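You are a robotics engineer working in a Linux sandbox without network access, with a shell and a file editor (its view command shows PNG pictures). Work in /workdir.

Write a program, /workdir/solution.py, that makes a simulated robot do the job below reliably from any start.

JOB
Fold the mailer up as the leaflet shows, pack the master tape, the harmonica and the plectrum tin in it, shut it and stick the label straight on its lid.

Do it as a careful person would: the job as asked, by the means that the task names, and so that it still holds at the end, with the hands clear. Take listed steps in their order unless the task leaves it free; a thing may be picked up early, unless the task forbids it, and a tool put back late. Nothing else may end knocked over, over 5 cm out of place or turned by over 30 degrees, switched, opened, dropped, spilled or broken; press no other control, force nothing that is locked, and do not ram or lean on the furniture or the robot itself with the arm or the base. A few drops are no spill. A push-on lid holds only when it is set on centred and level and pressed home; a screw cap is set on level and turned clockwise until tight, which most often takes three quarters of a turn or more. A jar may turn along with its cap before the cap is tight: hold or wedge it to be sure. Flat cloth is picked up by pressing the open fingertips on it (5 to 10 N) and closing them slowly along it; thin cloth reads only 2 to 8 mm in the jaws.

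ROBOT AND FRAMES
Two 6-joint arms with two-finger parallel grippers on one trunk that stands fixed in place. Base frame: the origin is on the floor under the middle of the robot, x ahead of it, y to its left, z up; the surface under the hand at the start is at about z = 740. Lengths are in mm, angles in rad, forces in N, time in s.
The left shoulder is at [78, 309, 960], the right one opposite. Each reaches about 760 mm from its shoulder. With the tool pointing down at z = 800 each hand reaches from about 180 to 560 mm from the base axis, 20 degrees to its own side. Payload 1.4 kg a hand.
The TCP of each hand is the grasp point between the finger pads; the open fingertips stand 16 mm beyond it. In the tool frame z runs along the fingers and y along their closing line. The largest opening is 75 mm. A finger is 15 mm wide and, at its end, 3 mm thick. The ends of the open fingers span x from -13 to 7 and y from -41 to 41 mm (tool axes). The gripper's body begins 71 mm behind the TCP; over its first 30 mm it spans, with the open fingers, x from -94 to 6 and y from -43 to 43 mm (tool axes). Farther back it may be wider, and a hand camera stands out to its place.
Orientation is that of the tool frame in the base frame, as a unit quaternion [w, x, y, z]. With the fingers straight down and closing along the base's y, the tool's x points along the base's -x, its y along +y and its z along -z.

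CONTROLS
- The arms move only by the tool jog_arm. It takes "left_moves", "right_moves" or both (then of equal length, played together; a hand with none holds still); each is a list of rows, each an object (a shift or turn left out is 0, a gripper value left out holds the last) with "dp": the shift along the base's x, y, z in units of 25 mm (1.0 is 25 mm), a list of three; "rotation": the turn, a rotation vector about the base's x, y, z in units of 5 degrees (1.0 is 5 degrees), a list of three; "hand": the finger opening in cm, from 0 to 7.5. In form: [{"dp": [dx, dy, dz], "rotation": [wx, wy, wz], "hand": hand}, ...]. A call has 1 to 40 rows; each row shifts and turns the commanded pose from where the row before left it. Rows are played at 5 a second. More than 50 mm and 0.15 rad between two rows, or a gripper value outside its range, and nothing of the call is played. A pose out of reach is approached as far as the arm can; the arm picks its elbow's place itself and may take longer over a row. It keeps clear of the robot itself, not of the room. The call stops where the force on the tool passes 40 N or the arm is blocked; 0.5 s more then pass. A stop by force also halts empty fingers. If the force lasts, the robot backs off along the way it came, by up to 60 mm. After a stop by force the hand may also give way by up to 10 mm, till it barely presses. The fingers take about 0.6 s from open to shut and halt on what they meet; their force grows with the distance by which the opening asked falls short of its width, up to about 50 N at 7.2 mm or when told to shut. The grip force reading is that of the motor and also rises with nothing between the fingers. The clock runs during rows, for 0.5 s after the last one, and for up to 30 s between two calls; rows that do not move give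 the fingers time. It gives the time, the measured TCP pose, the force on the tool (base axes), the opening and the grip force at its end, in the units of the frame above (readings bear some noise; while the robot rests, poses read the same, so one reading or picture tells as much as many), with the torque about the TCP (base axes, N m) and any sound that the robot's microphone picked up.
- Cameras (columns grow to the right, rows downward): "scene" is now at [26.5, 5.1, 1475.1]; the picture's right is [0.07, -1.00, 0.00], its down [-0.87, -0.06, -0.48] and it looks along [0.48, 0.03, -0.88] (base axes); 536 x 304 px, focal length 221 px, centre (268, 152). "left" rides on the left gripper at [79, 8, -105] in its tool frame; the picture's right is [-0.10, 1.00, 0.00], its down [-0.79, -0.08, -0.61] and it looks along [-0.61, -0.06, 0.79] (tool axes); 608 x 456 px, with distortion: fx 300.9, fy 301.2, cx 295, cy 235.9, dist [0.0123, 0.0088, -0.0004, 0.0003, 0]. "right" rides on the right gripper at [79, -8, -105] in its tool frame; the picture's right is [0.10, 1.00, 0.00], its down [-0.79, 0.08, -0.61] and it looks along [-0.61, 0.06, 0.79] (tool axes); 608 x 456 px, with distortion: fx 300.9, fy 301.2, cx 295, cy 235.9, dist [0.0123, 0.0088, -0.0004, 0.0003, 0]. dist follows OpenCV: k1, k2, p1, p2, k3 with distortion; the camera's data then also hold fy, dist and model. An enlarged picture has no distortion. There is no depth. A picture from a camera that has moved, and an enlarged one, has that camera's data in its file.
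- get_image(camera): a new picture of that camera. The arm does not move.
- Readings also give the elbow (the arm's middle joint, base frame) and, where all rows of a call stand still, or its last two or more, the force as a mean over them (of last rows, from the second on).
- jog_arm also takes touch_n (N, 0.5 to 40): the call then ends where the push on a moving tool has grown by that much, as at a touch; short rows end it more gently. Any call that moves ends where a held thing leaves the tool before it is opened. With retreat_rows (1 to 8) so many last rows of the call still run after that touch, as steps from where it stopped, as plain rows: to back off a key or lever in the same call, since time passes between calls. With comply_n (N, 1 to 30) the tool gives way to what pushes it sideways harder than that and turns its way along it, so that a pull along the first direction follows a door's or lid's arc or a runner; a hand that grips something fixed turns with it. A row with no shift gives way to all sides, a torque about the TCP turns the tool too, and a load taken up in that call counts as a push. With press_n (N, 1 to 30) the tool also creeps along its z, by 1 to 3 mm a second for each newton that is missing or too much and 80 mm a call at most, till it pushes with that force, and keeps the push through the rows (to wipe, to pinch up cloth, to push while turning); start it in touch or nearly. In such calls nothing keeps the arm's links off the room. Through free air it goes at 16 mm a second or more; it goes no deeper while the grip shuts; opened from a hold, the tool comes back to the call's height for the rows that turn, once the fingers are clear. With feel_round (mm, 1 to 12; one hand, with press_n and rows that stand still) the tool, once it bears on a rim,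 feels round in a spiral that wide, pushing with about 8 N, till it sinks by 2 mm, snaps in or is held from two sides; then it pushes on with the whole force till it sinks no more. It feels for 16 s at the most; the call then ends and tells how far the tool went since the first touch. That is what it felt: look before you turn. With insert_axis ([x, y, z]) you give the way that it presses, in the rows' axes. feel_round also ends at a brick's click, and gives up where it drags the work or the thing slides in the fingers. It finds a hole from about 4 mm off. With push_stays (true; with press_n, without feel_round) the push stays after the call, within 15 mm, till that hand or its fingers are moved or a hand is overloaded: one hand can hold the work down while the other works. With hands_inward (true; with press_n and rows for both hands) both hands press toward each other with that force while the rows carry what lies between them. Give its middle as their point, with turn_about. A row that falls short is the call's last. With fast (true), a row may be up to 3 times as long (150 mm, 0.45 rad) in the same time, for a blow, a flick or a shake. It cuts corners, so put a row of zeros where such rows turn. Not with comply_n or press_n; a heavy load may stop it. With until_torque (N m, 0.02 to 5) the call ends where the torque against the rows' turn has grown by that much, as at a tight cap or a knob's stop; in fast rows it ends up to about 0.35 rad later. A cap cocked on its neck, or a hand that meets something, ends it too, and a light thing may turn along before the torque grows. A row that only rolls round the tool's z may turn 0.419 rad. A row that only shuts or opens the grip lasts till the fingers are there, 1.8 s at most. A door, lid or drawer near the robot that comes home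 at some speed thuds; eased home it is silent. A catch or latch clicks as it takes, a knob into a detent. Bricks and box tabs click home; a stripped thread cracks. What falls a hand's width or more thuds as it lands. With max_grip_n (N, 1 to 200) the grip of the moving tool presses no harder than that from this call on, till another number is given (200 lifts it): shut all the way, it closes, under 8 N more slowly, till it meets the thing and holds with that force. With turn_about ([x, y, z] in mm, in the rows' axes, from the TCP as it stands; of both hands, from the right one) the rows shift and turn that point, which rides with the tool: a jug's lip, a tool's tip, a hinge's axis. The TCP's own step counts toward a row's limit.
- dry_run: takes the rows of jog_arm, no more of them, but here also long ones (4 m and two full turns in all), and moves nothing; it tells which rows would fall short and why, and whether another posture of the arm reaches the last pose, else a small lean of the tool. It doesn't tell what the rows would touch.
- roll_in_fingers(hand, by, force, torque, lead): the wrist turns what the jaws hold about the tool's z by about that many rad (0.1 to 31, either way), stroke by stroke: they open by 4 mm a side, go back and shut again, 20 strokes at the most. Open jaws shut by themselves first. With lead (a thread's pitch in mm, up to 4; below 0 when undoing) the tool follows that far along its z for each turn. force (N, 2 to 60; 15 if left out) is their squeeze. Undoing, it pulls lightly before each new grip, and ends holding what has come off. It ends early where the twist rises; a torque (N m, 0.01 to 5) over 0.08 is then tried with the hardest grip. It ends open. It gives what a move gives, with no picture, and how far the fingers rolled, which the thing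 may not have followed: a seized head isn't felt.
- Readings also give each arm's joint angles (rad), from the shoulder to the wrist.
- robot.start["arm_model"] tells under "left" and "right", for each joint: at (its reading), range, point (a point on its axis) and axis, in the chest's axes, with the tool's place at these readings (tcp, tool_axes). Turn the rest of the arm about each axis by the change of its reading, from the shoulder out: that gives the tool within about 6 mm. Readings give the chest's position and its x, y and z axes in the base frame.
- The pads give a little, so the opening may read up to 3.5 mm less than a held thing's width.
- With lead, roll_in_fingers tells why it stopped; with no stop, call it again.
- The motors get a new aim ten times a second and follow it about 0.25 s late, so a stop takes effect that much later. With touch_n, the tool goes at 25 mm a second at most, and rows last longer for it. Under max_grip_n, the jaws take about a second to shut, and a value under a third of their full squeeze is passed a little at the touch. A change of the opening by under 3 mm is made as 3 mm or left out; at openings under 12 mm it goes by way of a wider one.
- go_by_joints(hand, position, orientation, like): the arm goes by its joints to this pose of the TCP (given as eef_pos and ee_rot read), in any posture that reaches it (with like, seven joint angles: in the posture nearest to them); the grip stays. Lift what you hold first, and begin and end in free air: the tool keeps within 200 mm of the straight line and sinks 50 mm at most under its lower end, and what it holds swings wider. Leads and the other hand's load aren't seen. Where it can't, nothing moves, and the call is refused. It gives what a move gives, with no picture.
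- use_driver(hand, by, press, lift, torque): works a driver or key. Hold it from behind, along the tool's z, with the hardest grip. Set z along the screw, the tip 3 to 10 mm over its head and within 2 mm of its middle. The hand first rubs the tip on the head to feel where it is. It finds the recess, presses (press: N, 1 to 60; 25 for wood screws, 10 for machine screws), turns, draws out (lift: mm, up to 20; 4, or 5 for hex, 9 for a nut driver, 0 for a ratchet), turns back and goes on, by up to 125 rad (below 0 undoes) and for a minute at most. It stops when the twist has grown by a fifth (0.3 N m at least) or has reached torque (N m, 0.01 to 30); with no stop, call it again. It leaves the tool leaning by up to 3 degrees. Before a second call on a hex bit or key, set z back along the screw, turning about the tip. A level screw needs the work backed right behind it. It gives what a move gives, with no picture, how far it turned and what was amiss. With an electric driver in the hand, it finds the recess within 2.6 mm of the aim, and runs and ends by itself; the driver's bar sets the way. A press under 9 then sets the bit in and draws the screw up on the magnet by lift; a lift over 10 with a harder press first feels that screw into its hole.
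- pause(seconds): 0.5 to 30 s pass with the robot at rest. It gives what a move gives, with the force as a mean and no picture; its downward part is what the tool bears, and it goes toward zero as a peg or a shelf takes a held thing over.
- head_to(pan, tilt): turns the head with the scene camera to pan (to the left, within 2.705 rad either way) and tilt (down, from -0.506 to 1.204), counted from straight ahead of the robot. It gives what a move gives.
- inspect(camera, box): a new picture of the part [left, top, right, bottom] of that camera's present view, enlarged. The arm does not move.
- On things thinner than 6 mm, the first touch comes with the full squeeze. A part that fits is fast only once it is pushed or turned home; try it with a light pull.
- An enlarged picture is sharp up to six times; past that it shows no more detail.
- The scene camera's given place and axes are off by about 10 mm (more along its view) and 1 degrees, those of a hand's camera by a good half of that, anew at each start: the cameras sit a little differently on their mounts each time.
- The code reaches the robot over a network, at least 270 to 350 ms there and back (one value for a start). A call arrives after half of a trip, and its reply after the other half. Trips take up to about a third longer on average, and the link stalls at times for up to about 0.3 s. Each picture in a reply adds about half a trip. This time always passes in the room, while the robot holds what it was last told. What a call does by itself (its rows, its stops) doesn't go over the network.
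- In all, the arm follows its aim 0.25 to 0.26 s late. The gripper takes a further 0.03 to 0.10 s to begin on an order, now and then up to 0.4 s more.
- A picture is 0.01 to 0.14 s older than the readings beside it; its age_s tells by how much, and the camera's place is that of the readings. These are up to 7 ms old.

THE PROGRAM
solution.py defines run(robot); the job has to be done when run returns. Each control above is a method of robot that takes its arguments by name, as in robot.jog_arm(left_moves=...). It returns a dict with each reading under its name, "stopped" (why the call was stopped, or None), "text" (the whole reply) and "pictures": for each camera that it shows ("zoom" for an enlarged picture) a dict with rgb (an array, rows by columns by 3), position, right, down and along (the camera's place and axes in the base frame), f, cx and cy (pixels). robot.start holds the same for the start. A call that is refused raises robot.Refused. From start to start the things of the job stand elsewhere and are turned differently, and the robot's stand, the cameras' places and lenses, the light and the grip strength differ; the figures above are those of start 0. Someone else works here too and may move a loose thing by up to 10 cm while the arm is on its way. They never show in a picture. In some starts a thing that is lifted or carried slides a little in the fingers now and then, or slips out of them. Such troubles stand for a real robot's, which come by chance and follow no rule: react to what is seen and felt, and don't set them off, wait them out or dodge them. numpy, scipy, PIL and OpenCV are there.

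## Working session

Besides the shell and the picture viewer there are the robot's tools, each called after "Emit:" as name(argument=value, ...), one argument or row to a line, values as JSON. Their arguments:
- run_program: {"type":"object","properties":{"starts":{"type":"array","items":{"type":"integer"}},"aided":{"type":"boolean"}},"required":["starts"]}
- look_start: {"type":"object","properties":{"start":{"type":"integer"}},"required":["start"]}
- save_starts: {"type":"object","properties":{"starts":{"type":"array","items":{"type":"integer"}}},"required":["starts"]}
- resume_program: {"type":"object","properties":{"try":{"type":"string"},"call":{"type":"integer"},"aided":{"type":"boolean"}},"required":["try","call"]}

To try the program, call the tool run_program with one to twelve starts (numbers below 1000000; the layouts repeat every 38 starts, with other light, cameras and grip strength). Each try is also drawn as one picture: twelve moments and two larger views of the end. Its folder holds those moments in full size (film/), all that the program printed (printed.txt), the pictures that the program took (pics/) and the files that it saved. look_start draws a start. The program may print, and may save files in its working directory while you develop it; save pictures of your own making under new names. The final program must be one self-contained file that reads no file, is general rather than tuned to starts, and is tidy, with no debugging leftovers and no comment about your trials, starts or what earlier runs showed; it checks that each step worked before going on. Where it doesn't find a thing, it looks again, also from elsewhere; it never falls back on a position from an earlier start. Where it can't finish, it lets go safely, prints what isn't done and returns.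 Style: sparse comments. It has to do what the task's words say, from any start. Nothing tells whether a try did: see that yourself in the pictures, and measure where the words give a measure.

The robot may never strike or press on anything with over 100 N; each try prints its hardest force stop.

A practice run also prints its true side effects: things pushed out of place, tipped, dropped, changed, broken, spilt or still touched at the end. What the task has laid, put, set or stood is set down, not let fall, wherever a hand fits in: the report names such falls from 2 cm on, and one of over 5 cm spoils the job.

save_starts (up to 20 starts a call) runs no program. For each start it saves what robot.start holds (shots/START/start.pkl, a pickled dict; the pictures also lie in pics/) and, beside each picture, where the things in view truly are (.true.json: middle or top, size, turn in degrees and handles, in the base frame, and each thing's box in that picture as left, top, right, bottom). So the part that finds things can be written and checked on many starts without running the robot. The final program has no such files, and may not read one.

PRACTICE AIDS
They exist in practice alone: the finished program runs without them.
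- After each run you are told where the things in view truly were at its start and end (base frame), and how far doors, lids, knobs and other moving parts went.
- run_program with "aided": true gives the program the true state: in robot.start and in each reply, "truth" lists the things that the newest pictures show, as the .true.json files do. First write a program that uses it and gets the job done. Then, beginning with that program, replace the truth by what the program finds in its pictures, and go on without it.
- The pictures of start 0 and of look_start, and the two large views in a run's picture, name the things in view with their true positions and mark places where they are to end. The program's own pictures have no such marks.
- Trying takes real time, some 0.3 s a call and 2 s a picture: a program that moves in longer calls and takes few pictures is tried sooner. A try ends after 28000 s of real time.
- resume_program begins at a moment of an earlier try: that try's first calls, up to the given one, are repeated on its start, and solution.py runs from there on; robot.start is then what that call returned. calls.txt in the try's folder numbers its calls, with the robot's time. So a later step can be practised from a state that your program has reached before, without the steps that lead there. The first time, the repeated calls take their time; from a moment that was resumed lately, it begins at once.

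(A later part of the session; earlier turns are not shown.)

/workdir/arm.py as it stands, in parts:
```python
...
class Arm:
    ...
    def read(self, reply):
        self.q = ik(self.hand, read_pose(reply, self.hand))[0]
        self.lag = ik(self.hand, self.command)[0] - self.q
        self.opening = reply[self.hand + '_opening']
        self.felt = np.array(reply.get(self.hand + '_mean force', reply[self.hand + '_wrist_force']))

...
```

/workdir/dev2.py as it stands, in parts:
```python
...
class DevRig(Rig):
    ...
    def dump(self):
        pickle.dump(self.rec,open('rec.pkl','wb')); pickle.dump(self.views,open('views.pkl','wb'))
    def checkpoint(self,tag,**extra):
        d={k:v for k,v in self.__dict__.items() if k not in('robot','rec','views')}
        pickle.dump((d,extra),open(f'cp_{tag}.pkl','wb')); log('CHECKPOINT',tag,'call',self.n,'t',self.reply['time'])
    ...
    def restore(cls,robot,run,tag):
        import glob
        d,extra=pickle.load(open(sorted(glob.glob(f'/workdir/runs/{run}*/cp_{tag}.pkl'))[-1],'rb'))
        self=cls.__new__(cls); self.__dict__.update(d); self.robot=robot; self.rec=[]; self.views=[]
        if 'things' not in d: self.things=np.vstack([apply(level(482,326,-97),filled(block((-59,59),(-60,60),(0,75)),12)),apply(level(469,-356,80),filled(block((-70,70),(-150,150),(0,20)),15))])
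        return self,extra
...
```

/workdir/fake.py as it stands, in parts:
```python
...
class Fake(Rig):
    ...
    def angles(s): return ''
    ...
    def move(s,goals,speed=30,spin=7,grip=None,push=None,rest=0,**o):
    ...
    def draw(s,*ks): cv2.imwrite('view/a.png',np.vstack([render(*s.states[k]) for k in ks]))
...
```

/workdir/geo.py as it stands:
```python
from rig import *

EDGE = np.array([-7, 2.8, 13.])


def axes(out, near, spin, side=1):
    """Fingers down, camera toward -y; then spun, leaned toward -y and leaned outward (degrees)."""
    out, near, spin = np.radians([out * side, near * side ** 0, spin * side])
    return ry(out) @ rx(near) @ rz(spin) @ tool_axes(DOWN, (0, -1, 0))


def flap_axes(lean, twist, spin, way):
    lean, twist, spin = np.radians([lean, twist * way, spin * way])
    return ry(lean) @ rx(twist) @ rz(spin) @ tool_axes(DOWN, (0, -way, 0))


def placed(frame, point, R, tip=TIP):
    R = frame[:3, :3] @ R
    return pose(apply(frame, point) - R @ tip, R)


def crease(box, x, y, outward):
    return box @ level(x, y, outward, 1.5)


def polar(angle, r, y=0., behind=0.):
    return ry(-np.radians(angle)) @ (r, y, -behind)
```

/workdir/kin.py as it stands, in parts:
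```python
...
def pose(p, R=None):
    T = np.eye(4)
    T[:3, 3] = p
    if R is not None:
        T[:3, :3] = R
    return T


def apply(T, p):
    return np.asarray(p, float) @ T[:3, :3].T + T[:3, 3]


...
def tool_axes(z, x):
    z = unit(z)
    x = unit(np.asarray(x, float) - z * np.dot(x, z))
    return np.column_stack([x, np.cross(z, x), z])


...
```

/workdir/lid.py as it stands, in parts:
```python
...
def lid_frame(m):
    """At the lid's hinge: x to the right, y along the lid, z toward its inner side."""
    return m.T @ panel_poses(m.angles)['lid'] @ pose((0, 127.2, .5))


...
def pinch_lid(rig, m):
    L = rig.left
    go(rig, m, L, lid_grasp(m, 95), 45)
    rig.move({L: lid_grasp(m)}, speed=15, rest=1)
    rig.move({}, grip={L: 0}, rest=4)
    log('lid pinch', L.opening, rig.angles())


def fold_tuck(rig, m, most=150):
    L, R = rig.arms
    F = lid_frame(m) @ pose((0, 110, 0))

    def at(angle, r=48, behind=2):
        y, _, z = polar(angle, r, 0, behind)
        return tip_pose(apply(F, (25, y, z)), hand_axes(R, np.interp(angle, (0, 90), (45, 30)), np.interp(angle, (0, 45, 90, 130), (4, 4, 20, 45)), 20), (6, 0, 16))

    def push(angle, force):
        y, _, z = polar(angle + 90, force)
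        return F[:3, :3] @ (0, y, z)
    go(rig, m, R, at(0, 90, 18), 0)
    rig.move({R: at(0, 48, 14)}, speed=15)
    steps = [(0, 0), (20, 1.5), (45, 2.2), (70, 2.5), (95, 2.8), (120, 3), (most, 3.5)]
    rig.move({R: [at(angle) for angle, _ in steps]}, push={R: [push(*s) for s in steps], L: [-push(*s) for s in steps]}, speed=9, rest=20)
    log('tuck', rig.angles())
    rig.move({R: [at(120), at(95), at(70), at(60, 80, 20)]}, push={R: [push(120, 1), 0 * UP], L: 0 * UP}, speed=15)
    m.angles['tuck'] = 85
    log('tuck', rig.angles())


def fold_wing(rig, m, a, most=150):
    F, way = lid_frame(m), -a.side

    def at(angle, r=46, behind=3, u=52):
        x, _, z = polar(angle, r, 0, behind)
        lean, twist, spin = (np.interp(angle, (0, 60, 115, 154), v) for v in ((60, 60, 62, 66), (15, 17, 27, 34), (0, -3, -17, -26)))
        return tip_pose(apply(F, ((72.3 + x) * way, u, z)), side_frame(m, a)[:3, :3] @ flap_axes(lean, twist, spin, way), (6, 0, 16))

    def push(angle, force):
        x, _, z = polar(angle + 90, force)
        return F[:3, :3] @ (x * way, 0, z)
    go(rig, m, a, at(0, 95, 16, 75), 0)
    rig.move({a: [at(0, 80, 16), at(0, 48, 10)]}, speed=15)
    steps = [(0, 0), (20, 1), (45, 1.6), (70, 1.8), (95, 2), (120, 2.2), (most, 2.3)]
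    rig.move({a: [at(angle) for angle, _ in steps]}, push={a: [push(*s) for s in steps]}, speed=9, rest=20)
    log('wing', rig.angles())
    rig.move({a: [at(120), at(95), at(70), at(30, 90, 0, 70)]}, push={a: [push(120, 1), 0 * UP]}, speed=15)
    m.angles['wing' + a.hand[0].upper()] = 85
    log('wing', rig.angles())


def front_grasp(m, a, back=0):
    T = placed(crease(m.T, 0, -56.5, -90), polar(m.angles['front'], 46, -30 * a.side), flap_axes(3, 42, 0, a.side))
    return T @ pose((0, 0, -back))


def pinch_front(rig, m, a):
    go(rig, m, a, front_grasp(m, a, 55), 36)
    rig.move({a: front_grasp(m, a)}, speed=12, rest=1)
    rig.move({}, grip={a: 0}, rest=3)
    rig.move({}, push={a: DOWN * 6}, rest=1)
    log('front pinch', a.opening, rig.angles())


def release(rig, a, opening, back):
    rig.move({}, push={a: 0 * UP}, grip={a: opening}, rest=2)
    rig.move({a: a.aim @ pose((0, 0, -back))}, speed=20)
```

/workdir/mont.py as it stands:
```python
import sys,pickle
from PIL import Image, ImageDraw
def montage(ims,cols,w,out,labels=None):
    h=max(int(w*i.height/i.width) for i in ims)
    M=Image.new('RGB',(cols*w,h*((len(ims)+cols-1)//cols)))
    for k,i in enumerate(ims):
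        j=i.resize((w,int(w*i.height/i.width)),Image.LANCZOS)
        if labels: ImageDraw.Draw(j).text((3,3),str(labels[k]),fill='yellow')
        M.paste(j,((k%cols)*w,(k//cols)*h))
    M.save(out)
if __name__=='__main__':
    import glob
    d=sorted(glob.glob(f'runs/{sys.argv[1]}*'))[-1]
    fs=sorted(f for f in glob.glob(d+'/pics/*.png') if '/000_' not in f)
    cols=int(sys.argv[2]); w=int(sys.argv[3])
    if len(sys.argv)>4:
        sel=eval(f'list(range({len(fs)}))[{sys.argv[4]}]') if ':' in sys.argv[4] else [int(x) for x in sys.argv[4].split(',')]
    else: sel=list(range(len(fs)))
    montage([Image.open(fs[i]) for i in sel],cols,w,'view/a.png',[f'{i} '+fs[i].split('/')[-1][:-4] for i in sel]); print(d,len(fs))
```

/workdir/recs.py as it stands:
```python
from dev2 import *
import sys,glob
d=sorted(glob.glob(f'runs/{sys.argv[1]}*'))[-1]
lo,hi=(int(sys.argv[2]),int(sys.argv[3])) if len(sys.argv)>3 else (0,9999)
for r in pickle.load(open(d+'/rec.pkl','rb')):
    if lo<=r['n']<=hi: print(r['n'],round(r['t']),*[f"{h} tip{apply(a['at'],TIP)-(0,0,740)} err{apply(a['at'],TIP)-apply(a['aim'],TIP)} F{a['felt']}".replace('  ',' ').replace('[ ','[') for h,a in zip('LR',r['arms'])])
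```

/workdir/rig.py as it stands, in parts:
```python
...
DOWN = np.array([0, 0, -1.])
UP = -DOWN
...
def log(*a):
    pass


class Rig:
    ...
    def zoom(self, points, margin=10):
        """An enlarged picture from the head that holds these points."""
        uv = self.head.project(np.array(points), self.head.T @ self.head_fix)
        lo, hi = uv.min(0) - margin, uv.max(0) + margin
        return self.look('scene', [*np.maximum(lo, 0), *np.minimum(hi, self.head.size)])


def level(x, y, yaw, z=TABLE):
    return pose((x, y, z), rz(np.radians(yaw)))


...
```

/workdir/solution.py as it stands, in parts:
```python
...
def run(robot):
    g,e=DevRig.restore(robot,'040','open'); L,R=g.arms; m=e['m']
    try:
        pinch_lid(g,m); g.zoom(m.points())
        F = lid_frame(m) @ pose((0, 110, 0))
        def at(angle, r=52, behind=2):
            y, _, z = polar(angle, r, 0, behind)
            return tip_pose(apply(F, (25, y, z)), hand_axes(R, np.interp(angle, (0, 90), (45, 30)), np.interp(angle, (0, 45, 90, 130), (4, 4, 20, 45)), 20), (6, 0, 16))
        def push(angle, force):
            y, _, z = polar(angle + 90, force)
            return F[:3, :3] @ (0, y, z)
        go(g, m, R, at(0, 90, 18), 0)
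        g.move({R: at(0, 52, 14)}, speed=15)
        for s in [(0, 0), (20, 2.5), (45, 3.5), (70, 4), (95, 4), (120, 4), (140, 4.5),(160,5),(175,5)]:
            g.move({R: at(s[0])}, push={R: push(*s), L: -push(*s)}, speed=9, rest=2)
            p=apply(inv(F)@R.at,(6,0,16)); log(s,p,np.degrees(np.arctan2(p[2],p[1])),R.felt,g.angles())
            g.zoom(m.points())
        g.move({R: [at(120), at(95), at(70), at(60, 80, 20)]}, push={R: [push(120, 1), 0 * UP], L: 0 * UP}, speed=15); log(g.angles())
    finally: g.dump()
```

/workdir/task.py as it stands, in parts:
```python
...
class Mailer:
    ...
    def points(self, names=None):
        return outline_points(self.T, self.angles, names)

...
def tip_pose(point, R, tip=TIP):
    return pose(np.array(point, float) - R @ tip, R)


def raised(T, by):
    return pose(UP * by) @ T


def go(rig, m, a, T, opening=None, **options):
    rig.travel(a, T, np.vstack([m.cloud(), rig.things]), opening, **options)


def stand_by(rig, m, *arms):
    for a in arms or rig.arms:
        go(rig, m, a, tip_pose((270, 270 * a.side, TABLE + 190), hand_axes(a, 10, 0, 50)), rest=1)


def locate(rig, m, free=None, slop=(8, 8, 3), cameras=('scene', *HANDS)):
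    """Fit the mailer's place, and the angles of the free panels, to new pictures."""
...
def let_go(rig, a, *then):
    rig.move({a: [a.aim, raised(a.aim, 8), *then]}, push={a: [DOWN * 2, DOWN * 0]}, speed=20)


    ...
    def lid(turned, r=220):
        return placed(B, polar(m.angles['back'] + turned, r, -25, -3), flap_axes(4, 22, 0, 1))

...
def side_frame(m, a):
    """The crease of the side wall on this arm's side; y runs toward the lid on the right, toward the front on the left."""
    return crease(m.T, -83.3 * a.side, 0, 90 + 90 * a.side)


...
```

View /workdir/view/a.png

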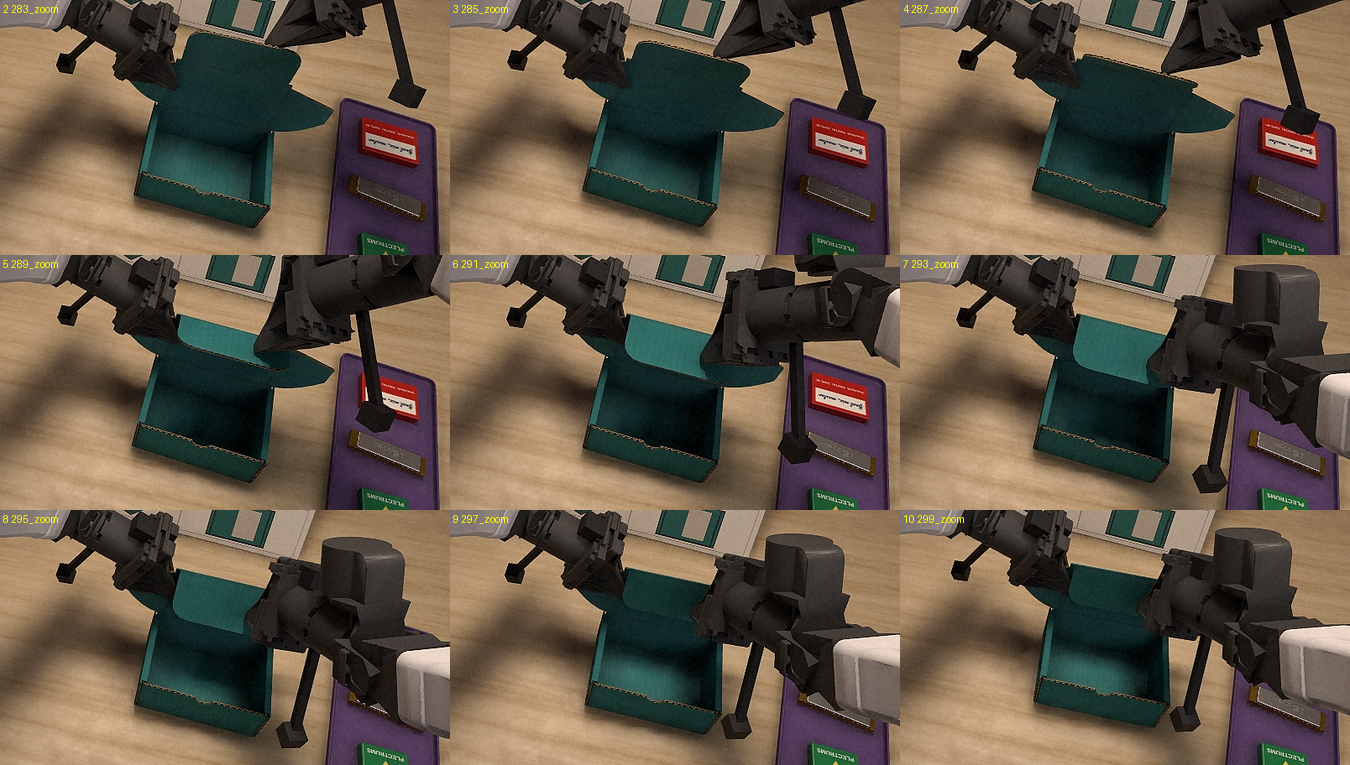

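```bash
cd /workdir; python3 - <<'E'
s=open('lid.py').read()
s=s.replace("def fold_tuck(rig, m, most=150):","def fold_tuck(rig, m):").replace("def at(angle, r=48, behind=2):","def at(angle, r=52, behind=2):").replace("at(0, 48, 14)","at(0, 52, 14)")
s=s.replace("steps = [(0, 0), (20, 1.5), (45, 2.2), (70, 2.5), (95, 2.8), (120, 3), (most, 3.5)]","steps = [(0, 0), (12, 3), (28, 5), (45, 5), (70, 4), (95, 4), (120, 4), (145, 4), (163, 4.5)]")
s=s.replace("m.angles['tuck'] = 85","m.angles['tuck'] = 97")
a=s.index("def fold_wing"); b=s.index("def front_grasp")
s=s[:a]+'''def fold_wing(rig, m, a, give):
    """Fold a wing in; the lid gives by up to so many degrees while the crease is at its stiffest."""
    way, other = -a.side, rig.arms[a is rig.left]

    def at(angle, r=47, behind=3, u=48):
        x, _, z = polar(angle, r, 0, behind)
        F = lid_frame(m) @ pose(0, rx(np.radians(give * np.interp(angle, (0, 25, 90, 150), (0, 1, .3, -.2)))))
        lean, twist, spin = (np.interp(angle, (0, 60, 115, 154), v) for v in ((60, 60, 62, 66), (15, 17, 27, 34), (0, -3, -17, -26)))
        return tip_pose(apply(F, ((72.3 + x) * way, u, z)), side_frame(m, a)[:3, :3] @ flap_axes(lean, twist, spin, way), (6, 0, 16))

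    def push(angle, force):
        x, _, z = polar(angle + 90, force)
        return lid_frame(m)[:3, :3] @ (x * way, 0, z)
    go(rig, m, a, at(0, 95, 16, 75), 0)
    rig.move({a: [at(0, 80, 16), at(0, 48, 10)]}, speed=15)
    steps = [(0, 0), (12, 2.5), (28, 4), (45, 4), (70, 3), (95, 2.8), (120, 2.8), (150, 3)]
    brace = other.push
    rig.move({a: [at(angle) for angle, _ in steps]}, push={a: [push(*s) for s in steps], other: [brace - .7 * push(*s) for s in steps]}, speed=8, rest=20)
    log('wing', rig.angles())
    rig.move({a: [at(120), at(95), at(70), at(30, 90, 0, 70)]}, push={a: [push(120, 1), 0 * UP], other: brace}, speed=15)
    m.angles['wing' + a.hand[0].upper()] = 85
    log('wing', rig.angles())


'''+s[b:]+'''

def hold_wall_top(rig, m, a):
    """One fingertip presses on the side wall's top; the other, against its outer face, keeps it on the rim."""
    def at(x, z):
        return placed(side_frame(m, a), (x, 8 * a.side, z), flap_axes(50, 5, 0, -a.side), (1, -a.side * 4.5, 16))
    go(rig, m, a, at(25, 90), 9)
    rig.move({a: [at(10, 73), at(-5, 73)]}, speed=6, rest=1)
    rig.move({a: at(-5, 71)}, push={a: DOWN * 18}, rest=1)
    log('top', rig.angles())


def shut_lid(rig, m):
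    """With the jaws over the lid's front edge, one finger brings the lid down and the other steers the tuck flap in."""
    L = rig.left

    def point(angle, r, behind=0.):
        z, _, y = polar(angle, r, 0, behind)
        return np.array([0, -y, z])

    def jaws(lid, u, lean, opening):
        rear = point(lid, u, 2) + (-12, 58, 72.5)
        return placed(m.T, rear, rx(np.radians(lean)) @ tool_axes(DOWN, (-1, 0, 0)), (1, opening / 2, 16))
    steps = [(0, 84, 12, 75, 0), (15, 82, 10, 75, 2.5), (30, 78, 10, 72, 2.5), (42, 74, 12, 50, 1.5), (50, 72, 16, 40, 0), (60, 72, 21, 39, 0), (69, 76, 25, 37, 0),
             (71, 78, 22, 75, 1), (80, 88, 8, 75, 2), (90, 96, 0, 75, 5)]
    go(rig, m, L, pose(m.T[:3, :3] @ (0, 4, 50)) @ jaws(*steps[0][:4]), 75)
    for s in steps:
        rig.move({L: jaws(*s[:4])}, grip={L: [s[3]]}, push={L: m.T[:3, :3] @ point(s[0] + 90, s[4])}, speed=8, spin=4, rest=2)
        log(s, L.opening, apply(L.at, TIP) - apply(L.aim, TIP), rig.angles()); rig.zoom(m.points())
    rig.move({}, push={L: DOWN * 9}, rest=5); log(rig.angles())
    m.angles['lid'] = 90
    let_go(rig, L, raised(L.aim, 70)); log(rig.angles())
'''
open('lid.py','w').write(s)
E
cat > t3.py <<'E'
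from fake import *
from task import *
import lid; from lid import *
lid.log=lambda *a:0
import sys
y=float(sys.argv[1])
m=Mailer(level(430,y,-90)); g=Fake(m); L,R=g.arms; g.zoom=lambda *a:0; g.clicks=0
m.angles=dict(back=89,front=89,tuck=97,wingL=85,wingR=85,**{k+s:90 for k in ('outer','top','inner','fear','bear') for s in 'LR'})
g.skip=('lid','tuck','wingL','wingR')
hold_wall_top(g,m,R); shut_lid(g,m)
g.draw(*[int(x) for x in sys.argv[2:]])
E
python3 t3.py -93 4 9
```

```text
travel right (0, 1) 2 441 [50, 31]
travel left (0, 1) 2 965 [50, 5]
3 shut_lid 114 ljoint -4 wp12 j3
4 shut_lid 116 ljoint -18 wp0 j3
5 shut_lid 116 ljoint -17 wp0 j3
6 shut_lid 116 ljoint -12 wp0 j3
7 shut_lid 116 ljoint -7 wp0 j3
8 shut_lid 116 ljoint -2 wp0 j3
12 shut_lid 116 hands 33 wp0 L[-93.  65. -51.] R[ -9.  44. -66.]
13 shut_lid 116 hands 29 wp0 L[-93.  57. -51.] R[  6.  29. -44.]
14 shut_lid 118 hands 29 wp0 L[-93.  57. -51.] R[  6.  29. -44.]
15 let_go 77 hands 29 wp0 L[-93.  57. -51.] R[  6.  29. -44.]; ljoint -8 wp2 j3
```

View /workdir/view/a.png

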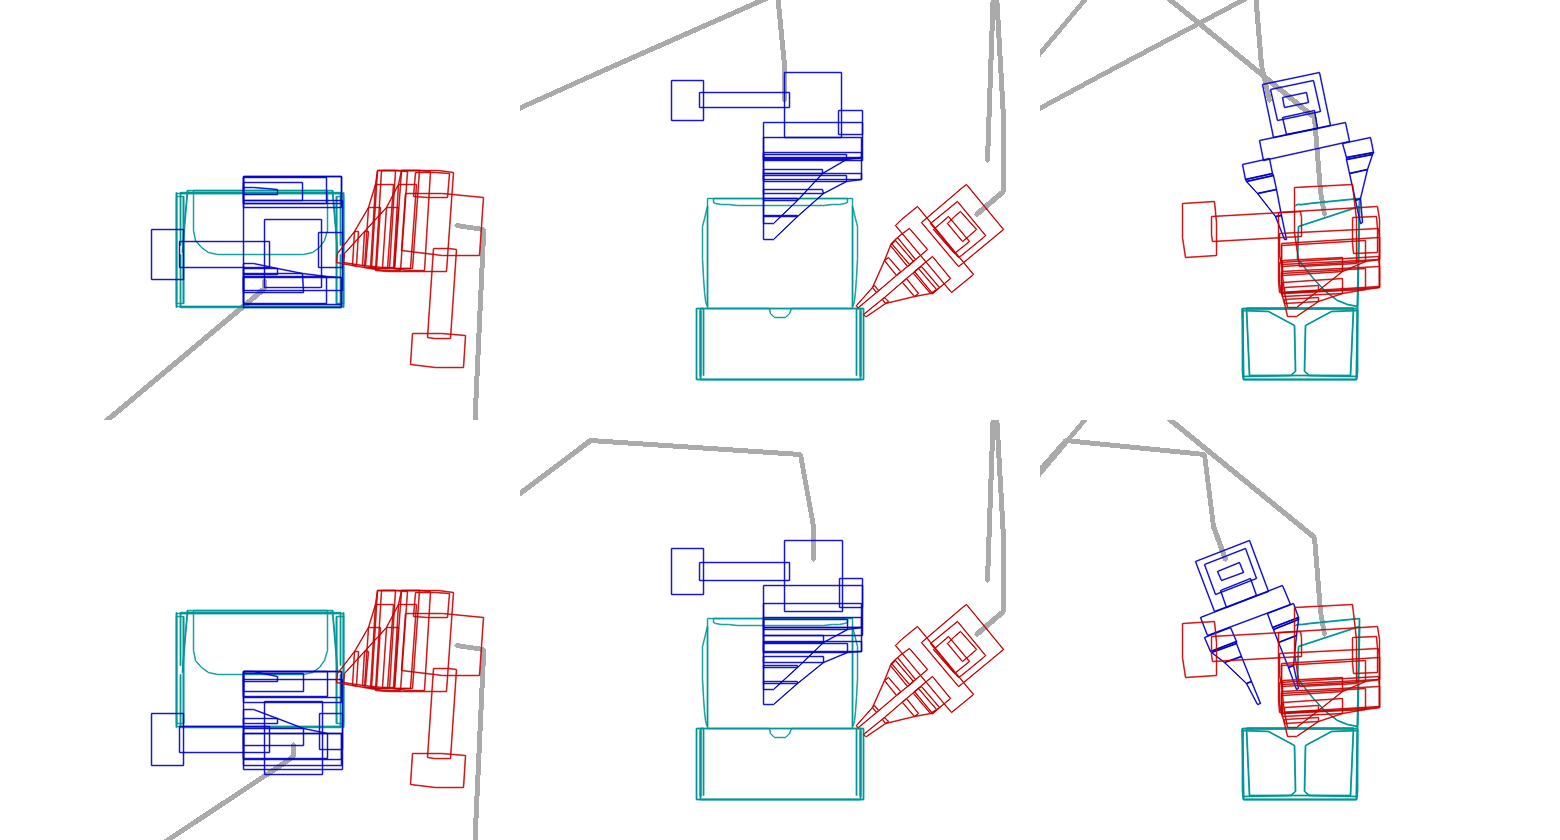

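```bash
cd /workdir; python3 - <<'E'
s=open('lid.py').read()
s=s.replace("rx(np.radians(lean)) @ tool_axes(DOWN, (-1, 0, 0)), (1, opening / 2, 16))","rx(np.radians(lean)) @ ry(-.65) @ tool_axes(DOWN, (-1, 0, 0)), (4, opening / 2, 16))").replace("+ (-12, 58, 72.5)","+ (5, 58, 72.5)")
s=s.replace("pose(m.T[:3, :3] @ (0, 4, 50)) @ jaws(*steps[0][:4])","pose(m.T[:3, :3] @ (-30, 2, 48)) @ jaws(*steps[0][:4])")
open('lid.py','w').write(s)
E
python3 t3.py -93 4 9
cat > solution.py <<'E'
import sys
sys.path.insert(0,'/workdir')
from dev2 import *
import task, lid
from lid import *
task.log=lid.log=log
def run(robot):
    g,e=DevRig.restore(robot,'040','open'); L,R=g.arms; m=e['m']
    try:
        pinch_lid(g,m)
        fold_tuck(g,m)
        fold_wing(g,m,R,0)
        pinch_front(g,m,R); release(g,L,45,95)
        fold_wing(g,m,L,15); release(g,R,36,55); stand_by(g,m)
        log(locate(g,m,dict(lid=8,tuck=8,wingL=8,wingR=8),cameras=('scene',)), g.truth['mailer'],g.angles())
        g.checkpoint('wings',m=m)
        hold_wall_top(g,m,R); shut_lid(g,m); let_go(g,R,raised(R.aim,50)); stand_by(g,m); g.zoom(m.points()); log(g.angles())
    finally: g.dump()
E
```

```text
travel right (0, 1) 2 441 [50, 31]
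travel left (0, 1) 2 535 [50, 15]
```

Emit:
resume_program(
  try="040_start21",
  call=224,
  aided=true,
)

```text
start 21: the program ran to its end; ended at 696 s after 58 calls; force stops 0; side effects: none; picture: runs/042_start21/film.png
truly, at the start (base frame, mm): mailer middle [402.0, -11.0, 741.0], turned -102.0 degrees; master tape middle [550.0, -368.0, 752.0], turned 83.0 degrees; mailer inside top [406.0, -12.0, 743.0], turned -102.0 degrees; harmonica middle [455.0, -352.0, 753.0], turned 76.0 degrees; plectrum tin middle [369.0, -336.0, 752.0], turned 86.0 degrees; label middle [439.0, 334.0, 815.0], turned -97.0 degrees; label feeder middle [476.0, 329.0, 777.0], turned -97.0 degrees; mailer left inner wall middle [443.0, 181.0, 741.0], turned to 0.0 degrees (shut 90.0, open 0.0); purple post tray middle [463.0, -353.0, 746.0], turned 80.0 degrees; mailer left wall top middle [435.0, 144.0, 741.0], turned to 0.0 degrees (shut 90.0, open 0.0); mailer left front ear middle [335.0, 111.0, 741.0], turned to -0.0 degrees (shut 90.0, open 0.0); mailer left outer wall middle [427.0, 106.0, 741.0], turned to -0.0 degrees (shut 90.0, open 0.0); mailer right inner wall middle [362.0, -203.0, 741.0], turned to 0.0 degrees (shut 90.0, open 0.0); mailer front wall middle [313.0, 8.0, 741.0], turned to 0.0 degrees (shut 90.0, open 0.0); mailer left back ear middle [513.0, 74.0, 741.0], turned to 0.0 degrees (shut 90.0, open 0.0)
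truly, at the end (base frame, mm): mailer middle [419.0, -94.0, 741.0], turned -92.0 degrees; master tape middle [551.0, -372.0, 752.0], turned 85.0 degrees; harmonica middle [456.0, -358.0, 753.0], turned 78.0 degrees; plectrum tin middle [370.0, -345.0, 752.0], turned 88.0 degrees; label middle [439.0, 334.0, 815.0], turned -97.0 degrees; mailer right lid wing middle [414.0, -165.0, 828.0], turned to 92.1 degrees (shut 90.0, open 0.0); mailer tuck flap middle [366.0, -92.0, 863.0], turned to 79.4 degrees (shut 90.0, open 0.0); mailer right wall top middle [417.0, -174.0, 813.0], turned to 81.8 degrees (shut 90.0, open 0.0); mailer right outer wall middle [417.0, -178.0, 777.0], turned to 89.7 degrees (shut 90.0, open 0.0); mailer lid middle [433.0, -95.0, 848.0], turned to 48.8 degrees (shut 90.0, open 0.0); mailer front wall middle [363.0, -92.0, 777.0], turned to 90.1 degrees (shut 90.0, open 0.0); label feeder middle [476.0, 329.0, 777.0], turned -97.0 degrees; purple post tray middle [464.0, -359.0, 746.0], turned 82.0 degrees; mailer back wall middle [475.0, -96.0, 777.0], turned to 91.0 degrees (shut 90.0, open 0.0); mailer left wall top middle [422.0, -14.0, 812.0], turned to 94.0 degrees (shut 90.0, open 0.0); mailer left lid wing middle [439.0, 3.0, 851.0], turned to -9.2 degrees (shut 90.0, open 0.0)
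truly, parts that move: mailer left inner wall turns from 90 (shut) to 0 (open) degrees: 0 at the start, 0 to 91.1 on the way, 91.1 at the end; mailer left wall top turns from 90 (shut) to 0 (open) degrees: 0 at the start, 0 to 94 on the way, 94 at the end; mailer left front ear turns from 90 (shut) to 0 (open) degrees: -0 at the start, -0 to 89.5 on the way, 89.5 at the end; mailer left outer wall turns from 90 (shut) to 0 (open) degrees: -0 at the start, -0 to 89.6 on the way, 89.6 at the end; mailer right inner wall turns from 90 (shut) to 0 (open) degrees: 0 at the start, 0 to 97.6 on the way, 97.6 at the end; mailer front wall turns from 90 (shut) to 0 (open) degrees: 0 at the start, 0 to 90.1 on the way, 90.1 at the end; mailer left back ear turns from 90 (shut) to 0 (open) degrees: 0 at the start, 0 to 0 on the way, 0 at the end; mailer right wall top turns from 90 (shut) to 0 (open) degrees: 82.2 at the start, 81.8 to 82.2 on the way, 81.8 at the end
```

```bash
cd /workdir; grep -v ^travel $(ls -d runs/* | tail -1)/log.txt | sed -E 's/ (fear|bear|outer|top|inner)[LR]=[-0-9.]+//g'; python3 mont.py 042 4 380 1:
```

```text
lid pinch 2.4 back=89.3 front=89.2 lid=0.2 tuck=-0.9
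tuck back=89.8 wingL=-1.3 lid=0.5 tuck=167.1
tuck back=89.8 front=89.4 wingL=-0.7 lid=-0.3 tuck=98.7
wing back=89.8 wingL=-0.4 lid=-0.4 wingR=160.0 tuck=98.7
wing back=89.8 wingL=-0.3 lid=-0.2 wingR=92.2 tuck=98.7
front pinch 2.4 front=88.1 tuck=98.7
wing front=87.9 wingL=-8.1 lid=-4.4 tuck=98.6
wing back=89.4 front=88.7 wingL=-1.4 lid=-4.4 wingR=92.2 tuck=98.6
locate [429.9 -99.9] -93.41 {'lid': 1, 'tuck': 96, 'wingL': 85, 'wingR': 91} moved [ 4.7 -5.4 -0.9] sd [1.7 1.9 0.4 0.4 7.  8.  1.5] 319 456
0.7 {'name': 'mailer', 'centre': [424.0, -98.0, 741.0], 'size': [166.0, 113.0, 3.0], 'yaw': -94.0, 'tilt': 0, 'foot_top_z': [740.0, 743.0], 'n': 252} front=89.0 lid=-1.1 wingR=92.2 tuck=98.6
CHECKPOINT wings call 252 t 641.3
top back=89.4 front=89.2 lid=-1.1 wingR=92.1 tuck=98.5
(0, 84, 12, 75, 0) 74.9 [ 0.5  0.9 -2.3] back=89.4 front=89.4 wingL=-1.3 lid=1.0 wingR=92.1 tuck=98.5
(15, 82, 10, 75, 2.5) 74.9 [-0.4 -1.6 -2.3] front=89.4 wingL=-1.3 lid=10.5 wingR=92.1 tuck=98.4
(30, 78, 10, 72, 2.5) 72.1 [ 4.2 -2.   2.2] front=89.4 wingL=-1.3 lid=20.4 wingR=92.1 tuck=98.4
(42, 74, 12, 50, 1.5) 60.5 [18.3 -2.6 14.1] front=89.4 wingL=-1.3 lid=12.4 wingR=92.1 tuck=114.9
(50, 72, 16, 40, 0) 60.5 [19.1 -2.5 20.4] front=89.5 wingL=-1.3 lid=14.3 wingR=92.1 tuck=117.6
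(60, 72, 21, 39, 0) 60.5 [21.2 -3.  29.1] front=89.5 wingL=-1.3 lid=19.0 wingR=92.1 tuck=118.9
(69, 76, 25, 37, 0) 60.5 [24.  -3.9 34.3] front=89.5 wingL=-1.3 lid=23.4 wingR=92.1 tuck=119.4
(71, 78, 22, 75, 1) 74.9 [15.8 -6.6 19.5] front=89.5 wingL=-1.2 lid=43.9 wingR=92.1 tuck=98.3
(80, 88, 8, 75, 2) 74.9 [13.5 -5.5  8.3] front=89.5 wingL=-12.5 lid=65.2 wingR=92.1 tuck=94.9
(90, 96, 0, 75, 5) 74.9 [17.5 -5.2  4. ] front=89.6 lid=81.1 wingR=92.1 tuck=73.9
front=90.0 lid=82.9 wingR=92.1 tuck=69.3
back=91.1 front=90.1 lid=48.7 wingR=92.1 tuck=79.4
front=90.1 lid=48.8 wingR=92.1 tuck=79.4
runs/042_start21 13
```

View /workdir/view/a.png

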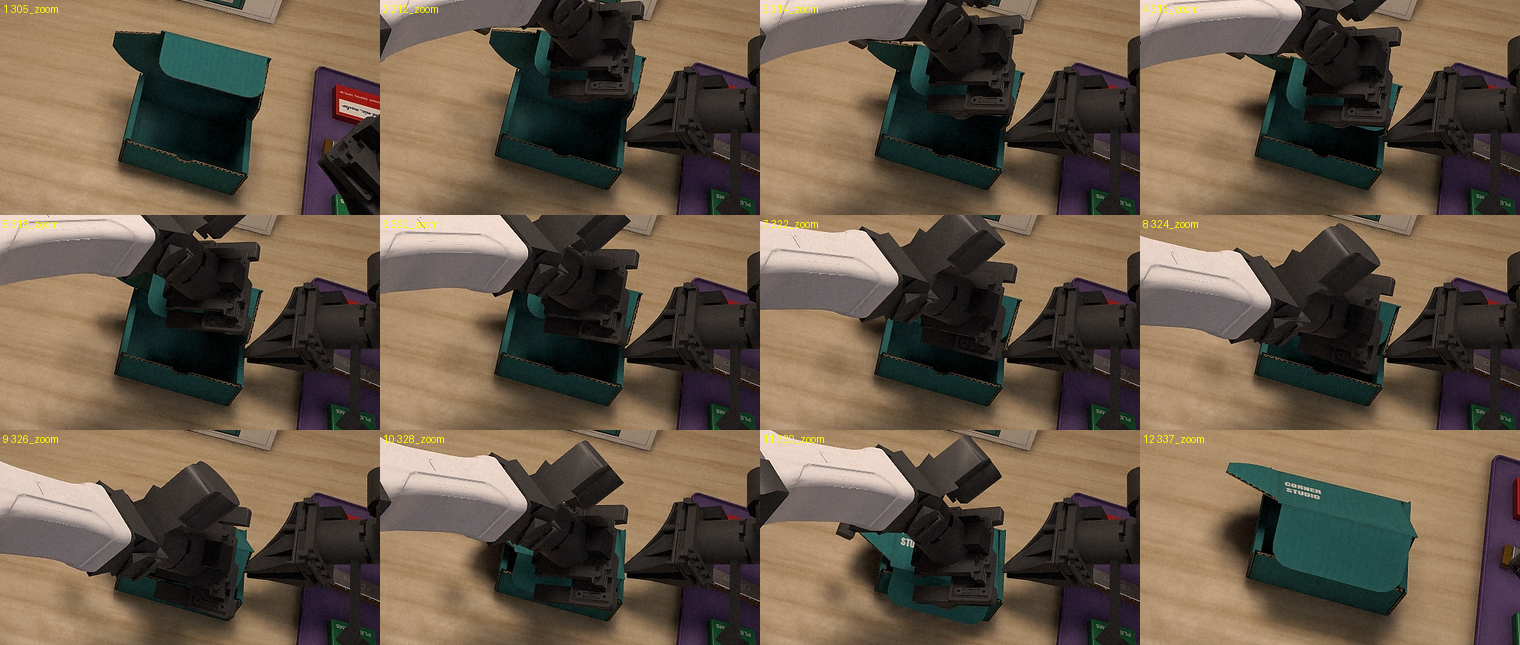

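```bash
cd /workdir; python3 recs.py 042 230 250; cat runs/042*/calls.txt | tail -62 | head -30 | cut -c1-150
```

```text
231 578 L tip[498.3 -44.5 120.2] err[1.7 -1.5 0.5] F[4.2 -0.3 -1.2] R tip[483.5 -127.8 133.1] err[4.1 -5.5 -3.2] F[-5.3 -0.6 1.3]
232 581 L tip[496.2 -41.6 119.4] err[-0.4 1.4 -0.3] F[1.5 -0.7 0.1] R tip[444.5 -120.1 240. ] err[5.1 -0.6 -0.9] F[-4.  0.2 -1.5]
233 584 L tip[496.2 -41.2 119.4] err[-0.4 1.8 -0.3] F[1.1 -0.5 -1.2] R tip[509.4 -268.3 144.6] err[1.6 -1.1 -2.6] F[0.2 0.1 0.8]
234 586 L tip[496.3 -40.9 119.4] err[-0.4 2.1 -0.2] F[0.5 -0.5 -0.6] R tip[504.5 -219.7 118.2] err[0.8 0.2 -2.1] F[2.8 -1.6 -0.5]
235 595 L tip[494.7 -45.2 120.4] err[-1.9 -2.1 0.8] F[3.2 0. -0.7] R tip[474.5 -134.4 116.4] err[4.2 -1.2 -2.5] F[-1.2 -1.1 1.5]
236 598 L tip[497.6 -42.2 119.7] err[1. 0.9 0. ] F[2.1 -2. -0.1] R tip[452.2 -248.9 140. ] err[4.7 -1.3 -2.5] F[-2.4 2.4 1.2]
237 604 L tip[498.1 -41.6 119.6] err[1.5 1.4 -0.1] F[1.8 -0.7 -0.9] R tip[370.8 -162.2  85.1] err[-1.6 -2.8 -3.2] F[1.7 -1.3 0.5]
238 606 L tip[498. -41.5 119.6] err[1.4 1.6 -0.1] F[3. -1. -0.5] R tip[375.6 -124.9  44.8] err[-0.5 -2.1 -2.7] F[0.5 -0.7 0.9]
239 607 L tip[495.6 -42.5 119.5] err[-1.  0.5 -0.1] F[1.1 -1.3 -0.1] R tip[378.5 -124.8  45.5] err[2.3 -2. -2. ] F[2.9 0.3 -0.1]
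240 609 L tip[495.1 -43. 119.6] err[-1.6 0. -0. ] F[0.5 -1.3 0.1] R tip[376.8 -125.3  44.3] err[0.7 -2.5 -3.2] F[4.8 1.4 2. ]
241 610 L tip[495.2 -41.8 117.6] err[-1.5 1.2 -2.1] F[-0.6 0.3 -0.2] R tip[375.4 -125.4  43.8] err[-0.7 -2.6 -3.7] F[1.7 -0.2 1.4]
242 612 L tip[507.2 44.8 154.6] err[6.5 1.8 -5.2] F[-1.1 -0.5 -1.5] R tip[374.9 -125.4  43.7] err[-1.3 -2.6 -3.8] F[2.6 -0.9 2.2]
243 616 L tip[521.5 68.7 147.2] err[-1.1 -0.6 -0. ] F[-2.6 0.9 1.5] R tip[374.2 -125.4  43.5] err[-1.9 -2.6 -4. ] F[1.5 0.5 1.3]
244 618 L tip[513.  21.8 116.7] err[-1.3 -0.9 -3.5] F[3.9 0. -0.7] R tip[374.1 -125.4  43.5] err[-2. -2.6 -4. ] F[1.7 0.5 1.4]
246 628 L tip[489.2 -59.4 128.5] err[13.1 1.5 8.3] F[-2.5 2.5 1.9] R tip[372.5 -124.4  43.7] err[-3.6 -1.6 -3.8] F[3.8 -0.6 2.9]
247 631 L tip[447.4 56. 124.1] err[2.4 0.2 -5.4] F[0.4 -0.7 -2.1] R tip[373.2 -125.9  44.2] err[-2.9 -3.1 -3.2] F[-1.5 0.4 -0.5]
248 633 L tip[446.8 56.1 125.4] err[1.8 0.3 -4. ] F[-0.3 -0.5 -2. ] R tip[375.9 -125.  46.3] err[-0.2 -2.2 -1.1] F[2.1 0.2 -0.9]
249 634 L tip[447.1 56.1 125.8] err[2.1 0.3 -3.7] F[0.1 -1.3 -2.2] R tip[381.3 -159.1  90.1] err[8.9 0.3 1.8] F[0.4 0.1 -1. ]
250 638 L tip[270.9 269.4 190. ] err[0.9 -0.6 0. ] F[1.6 -0.8 1. ] R tip[379.7 -159.9  90.3] err[7.3 -0.4 2. ] F[0.2 0. -1.6]
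221 544.5 s jog_arm
222 548.6 s jog_arm
223 552.0 s jog_arm
224 552.3 s inspect
225 556.3 s jog_arm
226 559.2 s jog_arm
227 561.1 s jog_arm
228 566.2 s jog_arm
229 567.8 s jog_arm
230 576.6 s jog_arm
231 577.9 s jog_arm
232 581.0 s jog_arm
233 584.3 s jog_arm
234 586.4 s jog_arm
235 595.2 s jog_arm
236 598.5 s jog_arm
237 603.6 s jog_arm
238 605.8 s jog_arm
239 607.4 s jog_arm
240 608.9 s jog_arm
241 610.3 s jog_arm
242 612.1 s jog_arm
243 616.0 s jog_arm
244 618.1 s jog_arm
245 627.0 s jog_arm
246 628.0 s jog_arm
247 631.2 s jog_arm
248 632.9 s jog_arm
249 634.4 s jog_arm
250 638.5 s jog_arm
```

```bash
cd /workdir; python3 - <<'E'
s=open('lid.py').read()
s=s.replace("""    def at(angle, r=47, behind=3, u=48):
        x, _, z = polar(angle, r, 0, behind)
""","""    def at(angle, r=40, behind=2, u=54):
        lean, twist, spin = (np.interp(angle, (0, 30, 60, 115, 154), v) for v in ((64, 64, 62, 62, 66), (14, 36, 34, 30, 34), (0, 0, -3, -17, -26)))
        x, _, z = polar(angle, r, 0, behind + max(0, twist - angle) * .4)
""").replace("""        lean, twist, spin = (np.interp(angle, (0, 60, 115, 154), v) for v in ((60, 60, 62, 66), (15, 17, 27, 34), (0, -3, -17, -26)))
""","").replace("at(0, 95, 16, 75), 0)","at(0, 95, 12, 80), 0)").replace("[at(0, 80, 16), at(0, 48, 10)]","[at(0, 80, 12, 70), at(0, 40, 8)]")
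s=s.replace("steps = [(0, 0), (12, 2.5), (28, 4), (45, 4), (70, 3), (95, 2.8), (120, 2.8), (150, 3)]","steps = [(0, 0), (12, 2), (28, 3.3), (45, 4), (70, 3.3), (95, 3), (120, 3), (146, 3)]")
a=s.index("    steps = [(0, 84, 12"); b=s.index("    go(rig, m, L, pose(m.T[:3, :3] @ (-30")
s=s[:a]+"""    steps = [(0, 84, 12, 75, 0), (15, 82, 10, 75, 3), (30, 78, 10, 75, 3.5), (52, 74, 16, 75, 3), (52, 74, 16, 40, 2.5), (60, 73, 21, 40, 2.3), (70, 76, 25, 40, 2.3),
             (71, 78, 22, 75, 2.5), (80, 88, 8, 75, 3), (90, 96, 0, 75, 5)]
"""+s[b:]
s=s.replace("speed=8, spin=4, rest=2)\n        log(s","speed=8, spin=4, rest=3, max_grip_n=7)\n        log(s")
open('lid.py','w').write(s)
E
cat > solution.py <<'E'
import sys
sys.path.insert(0,'/workdir')
from dev2 import *
import task, lid
from lid import *
task.log=lid.log=log
def run(robot):
    g,e=DevRig.restore(robot,'042','wings'); L,R=g.arms; m=e['m']
    try:
        m.angles.update(wingL=0,lid=-1)
        pinch_front(g,m,R)
        fold_wing(g,m,L,12); release(g,R,36,55); stand_by(g,m)
        log(locate(g,m,dict(lid=8,tuck=8,wingL=8,wingR=8),cameras=('scene',)), g.truth['mailer'],g.angles())
        g.checkpoint('wings',m=m)
        hold_wall_top(g,m,R); shut_lid(g,m); let_go(g,R,raised(R.aim,50)); stand_by(g,m); g.zoom(m.points()); log(g.angles())
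    finally: g.dump()
E
```

```text
(no output)
```

Emit:
resume_program(
  try="042_start21",
  call=252,
  aided=true,
)

```text
start 21: the program crashed; ended at 722 s after 38 calls; force stops 0; side effects: post box lid is still touched; post box flap is still touched; post box right roll is still touched; picture: runs/043_start21/film.png
truly, at the start (base frame, mm): mailer middle [402.0, -11.0, 741.0], turned -102.0 degrees; master tape middle [550.0, -368.0, 752.0], turned 83.0 degrees; mailer inside top [406.0, -12.0, 743.0], turned -102.0 degrees; harmonica middle [455.0, -352.0, 753.0], turned 76.0 degrees; plectrum tin middle [369.0, -336.0, 752.0], turned 86.0 degrees; label middle [439.0, 334.0, 815.0], turned -97.0 degrees; label feeder middle [476.0, 329.0, 777.0], turned -97.0 degrees; mailer left inner wall middle [443.0, 181.0, 741.0], turned to 0.0 degrees (shut 90.0, open 0.0); purple post tray middle [463.0, -353.0, 746.0], turned 80.0 degrees; mailer left wall top middle [435.0, 144.0, 741.0], turned to 0.0 degrees (shut 90.0, open 0.0); mailer left front ear middle [335.0, 111.0, 741.0], turned to -0.0 degrees (shut 90.0, open 0.0); mailer left outer wall middle [427.0, 106.0, 741.0], turned to -0.0 degrees (shut 90.0, open 0.0); mailer right inner wall middle [362.0, -203.0, 741.0], turned to 0.0 degrees (shut 90.0, open 0.0); mailer front wall middle [313.0, 8.0, 741.0], turned to 0.0 degrees (shut 90.0, open 0.0); mailer left back ear middle [513.0, 74.0, 741.0], turned to 0.0 degrees (shut 90.0, open 0.0)
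truly, at the end (base frame, mm): mailer middle [404.0, -96.0, 741.0], turned -86.0 degrees; master tape middle [551.0, -372.0, 752.0], turned 85.0 degrees; harmonica middle [456.0, -358.0, 753.0], turned 78.0 degrees; plectrum tin middle [370.0, -345.0, 752.0], turned 88.0 degrees; label middle [439.0, 334.0, 815.0], turned -97.0 degrees; mailer tuck flap middle [375.0, -98.0, 874.0], turned to 107.4 degrees (shut 90.0, open 0.0); mailer right wall top middle [409.0, -176.0, 813.0], turned to 81.7 degrees (shut 90.0, open 0.0); mailer right lid wing middle [410.0, -167.0, 841.0], turned to 92.0 degrees (shut 90.0, open 0.0); mailer lid middle [426.0, -95.0, 857.0], turned to 35.6 degrees (shut 90.0, open 0.0); mailer right outer wall middle [410.0, -179.0, 777.0], turned to 90.3 degrees (shut 90.0, open 0.0); mailer right inner wall middle [409.0, -172.0, 778.0], turned to 97.6 degrees (shut 90.0, open 0.0); mailer right front ear middle [378.0, -178.0, 776.0], turned to 90.0 degrees (shut 90.0, open 0.0); mailer front wall middle [348.0, -100.0, 777.0], turned to 90.2 degrees (shut 90.0, open 0.0); mailer left wall top middle [399.0, -16.0, 812.0], turned to 90.8 degrees (shut 90.0, open 0.0); mailer left lid wing middle [416.0, 2.0, 853.0], turned to 11.7 degrees (shut 90.0, open 0.0); mailer back wall middle [460.0, -93.0, 777.0], turned to 91.1 degrees (shut 90.0, open 0.0)
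truly, parts that move: mailer left inner wall turns from 90 (shut) to 0 (open) degrees: 0 at the start, 0 to 91.2 on the way, 91.2 at the end; mailer left wall top turns from 90 (shut) to 0 (open) degrees: 0 at the start, 0 to 90.8 on the way, 90.8 at the end; mailer left front ear turns from 90 (shut) to 0 (open) degrees: -0 at the start, -0 to 89.5 on the way, 89.5 at the end; mailer left outer wall turns from 90 (shut) to 0 (open) degrees: -0 at the start, -0 to 89.6 on the way, 89.6 at the end; mailer right inner wall turns from 90 (shut) to 0 (open) degrees: 0 at the start, 0 to 97.7 on the way, 97.6 at the end; mailer front wall turns from 90 (shut) to 0 (open) degrees: 0 at the start, 0 to 90.3 on the way, 90.2 at the end; mailer left back ear turns from 90 (shut) to 0 (open) degrees: 0 at the start, 0 to 0 on the way, 0 at the end; mailer right wall top turns from 90 (shut) to 0 (open) degrees: 82.2 at the start, 81.6 to 82.2 on the way, 81.7 at the end
Traceback (most recent call last):
  File "solution.py", line 15, in run
    hold_wall_top(g,m,R); shut_lid(g,m); let_go(g,R,raised(R.aim,50)); stand_by(g,m); g.zoom(m.points()); log(g.angles())
                          ~~~~~~~~^^^^^
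  File "/workdir/lid.py", line 118, in shut_lid
    rig.move({}, push={L: DOWN * 9}, rest=5); log(rig.angles())
    ~~~~~~~~^^^^^^^^^^^^^^^^^^^^^^^^^^^^^^^^
  File "/workdir/rig.py", line 55, in move
    return self.play({a: a.rows(paths[a], pushes[a]) for a in goals}, openings, max(rest, any(map(np.ndim, grip.values()))), **options)
           ~~~~~~~~~^^^^^^^^^^^^^^^^^^^^^^^^^^^^^^^^^^^^^^^^^^^^^^^^^^^^^^^^^^^^^^^^^^^^^^^^^^^^^^^^^^^^^^^^^^^^^^^^^^^^^^^^^^^^^^^^^^^
  File "/workdir/dev2.py", line 28, in play
    try: super().play(*a,**k)
         ~~~~~~~~~~~~^^^^^^^^
  File "/workdir/rig.py", line 84, in play
    raise Failed(self.reply['stopped'] or 'a hand could not get to its aim')
rig.Failed: stopped in row 6 (left hand): the arm was blocked (hand on something outside); the commanded pose is now the measured one
```

```bash
cd /workdir; grep -v ^travel $(ls -d runs/* | tail -1)/log.txt | sed -E 's/ (fear|bear|outer|top|inner)[LR]=[-0-9.]+//g'; python3 mont.py 043 4 380 1:
```

```text
front pinch 2.4 back=89.4 front=89.0 wingR=92.1
wing back=89.4 front=90.0 wingL=46.3 lid=2.7 wingR=92.1 tuck=98.6
wing back=91.0 front=90.3 wingL=30.0 lid=2.7 wingR=92.0 tuck=98.6
locate [ 417.1 -101.5] -89.79 {'lid': 4, 'tuck': 94, 'wingL': 85, 'wingR': 93} moved [  2.3 -12.7   3.6] sd [1.7 1.9 0.3 0.3 7.5 8.  1. ] 282 398
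0.71 {'name': 'mailer', 'centre': [411.0, -99.0, 741.0], 'size': [166.0, 113.0, 3.0], 'yaw': -90.0, 'tilt': 0, 'foot_top_z': [740.0, 743.0], 'n': 265} front=90.2 lid=-0.5 wingR=92.0 tuck=89.5
CHECKPOINT wings call 265 t 679.3
top back=90.8 front=90.2 lid=-0.5 wingR=92.0 tuck=89.5
(0, 84, 12, 75, 0) 74.9 [-1.  1. -5.] back=90.8 front=90.2 wingL=29.9 lid=0.4 wingR=92.0 tuck=98.7
(15, 82, 10, 75, 3) 74.9 [ -3.9   0.7 -10.3] front=90.2 wingL=29.9 lid=13.4 wingR=92.0 tuck=98.6
(30, 78, 10, 75, 3.5) 74.9 [ 0.8  2.2 -4.3] front=90.2 wingL=28.3 lid=22.7 wingR=92.0 tuck=98.6
(52, 74, 16, 75, 3) 74.9 [15.6 -0.2 12.8] front=90.2 wingL=22.2 lid=26.9 wingR=92.0 tuck=98.5
(52, 74, 16, 40, 2.5) 61.9 [15.3  0.1  9. ] front=90.2 wingL=22.2 lid=19.3 wingR=92.0 tuck=111.8
(60, 73, 21, 40, 2.3) 61.6 [15.5 -0.6 11. ] front=90.2 wingL=22.3 lid=25.6 wingR=92.0 tuck=113.6
(70, 76, 25, 40, 2.3) 61.2 [21.5 -1.9 19.8] front=90.2 wingL=19.0 lid=28.8 wingR=92.0 tuck=114.4
(71, 78, 22, 75, 2.5) 74.9 [25.7 -2.8 17.5] front=90.2 wingL=11.7 lid=36.6 wingR=92.0 tuck=98.4
(80, 88, 8, 75, 3) 74.9 [38.3 -1.  24.8] front=90.2 wingL=11.6 lid=35.3 wingR=92.0 tuck=97.9
(90, 96, 0, 75, 5) 74.9 [51.9 -2.7 31. ] front=90.2 wingL=13.9 lid=33.7 wingR=92.0 tuck=103.8
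STOPPED 290 stopped in row 6 (left hand): the arm was blocked (hand on something outside); the commanded pose is now the measured one
runs/043_start21 12
```

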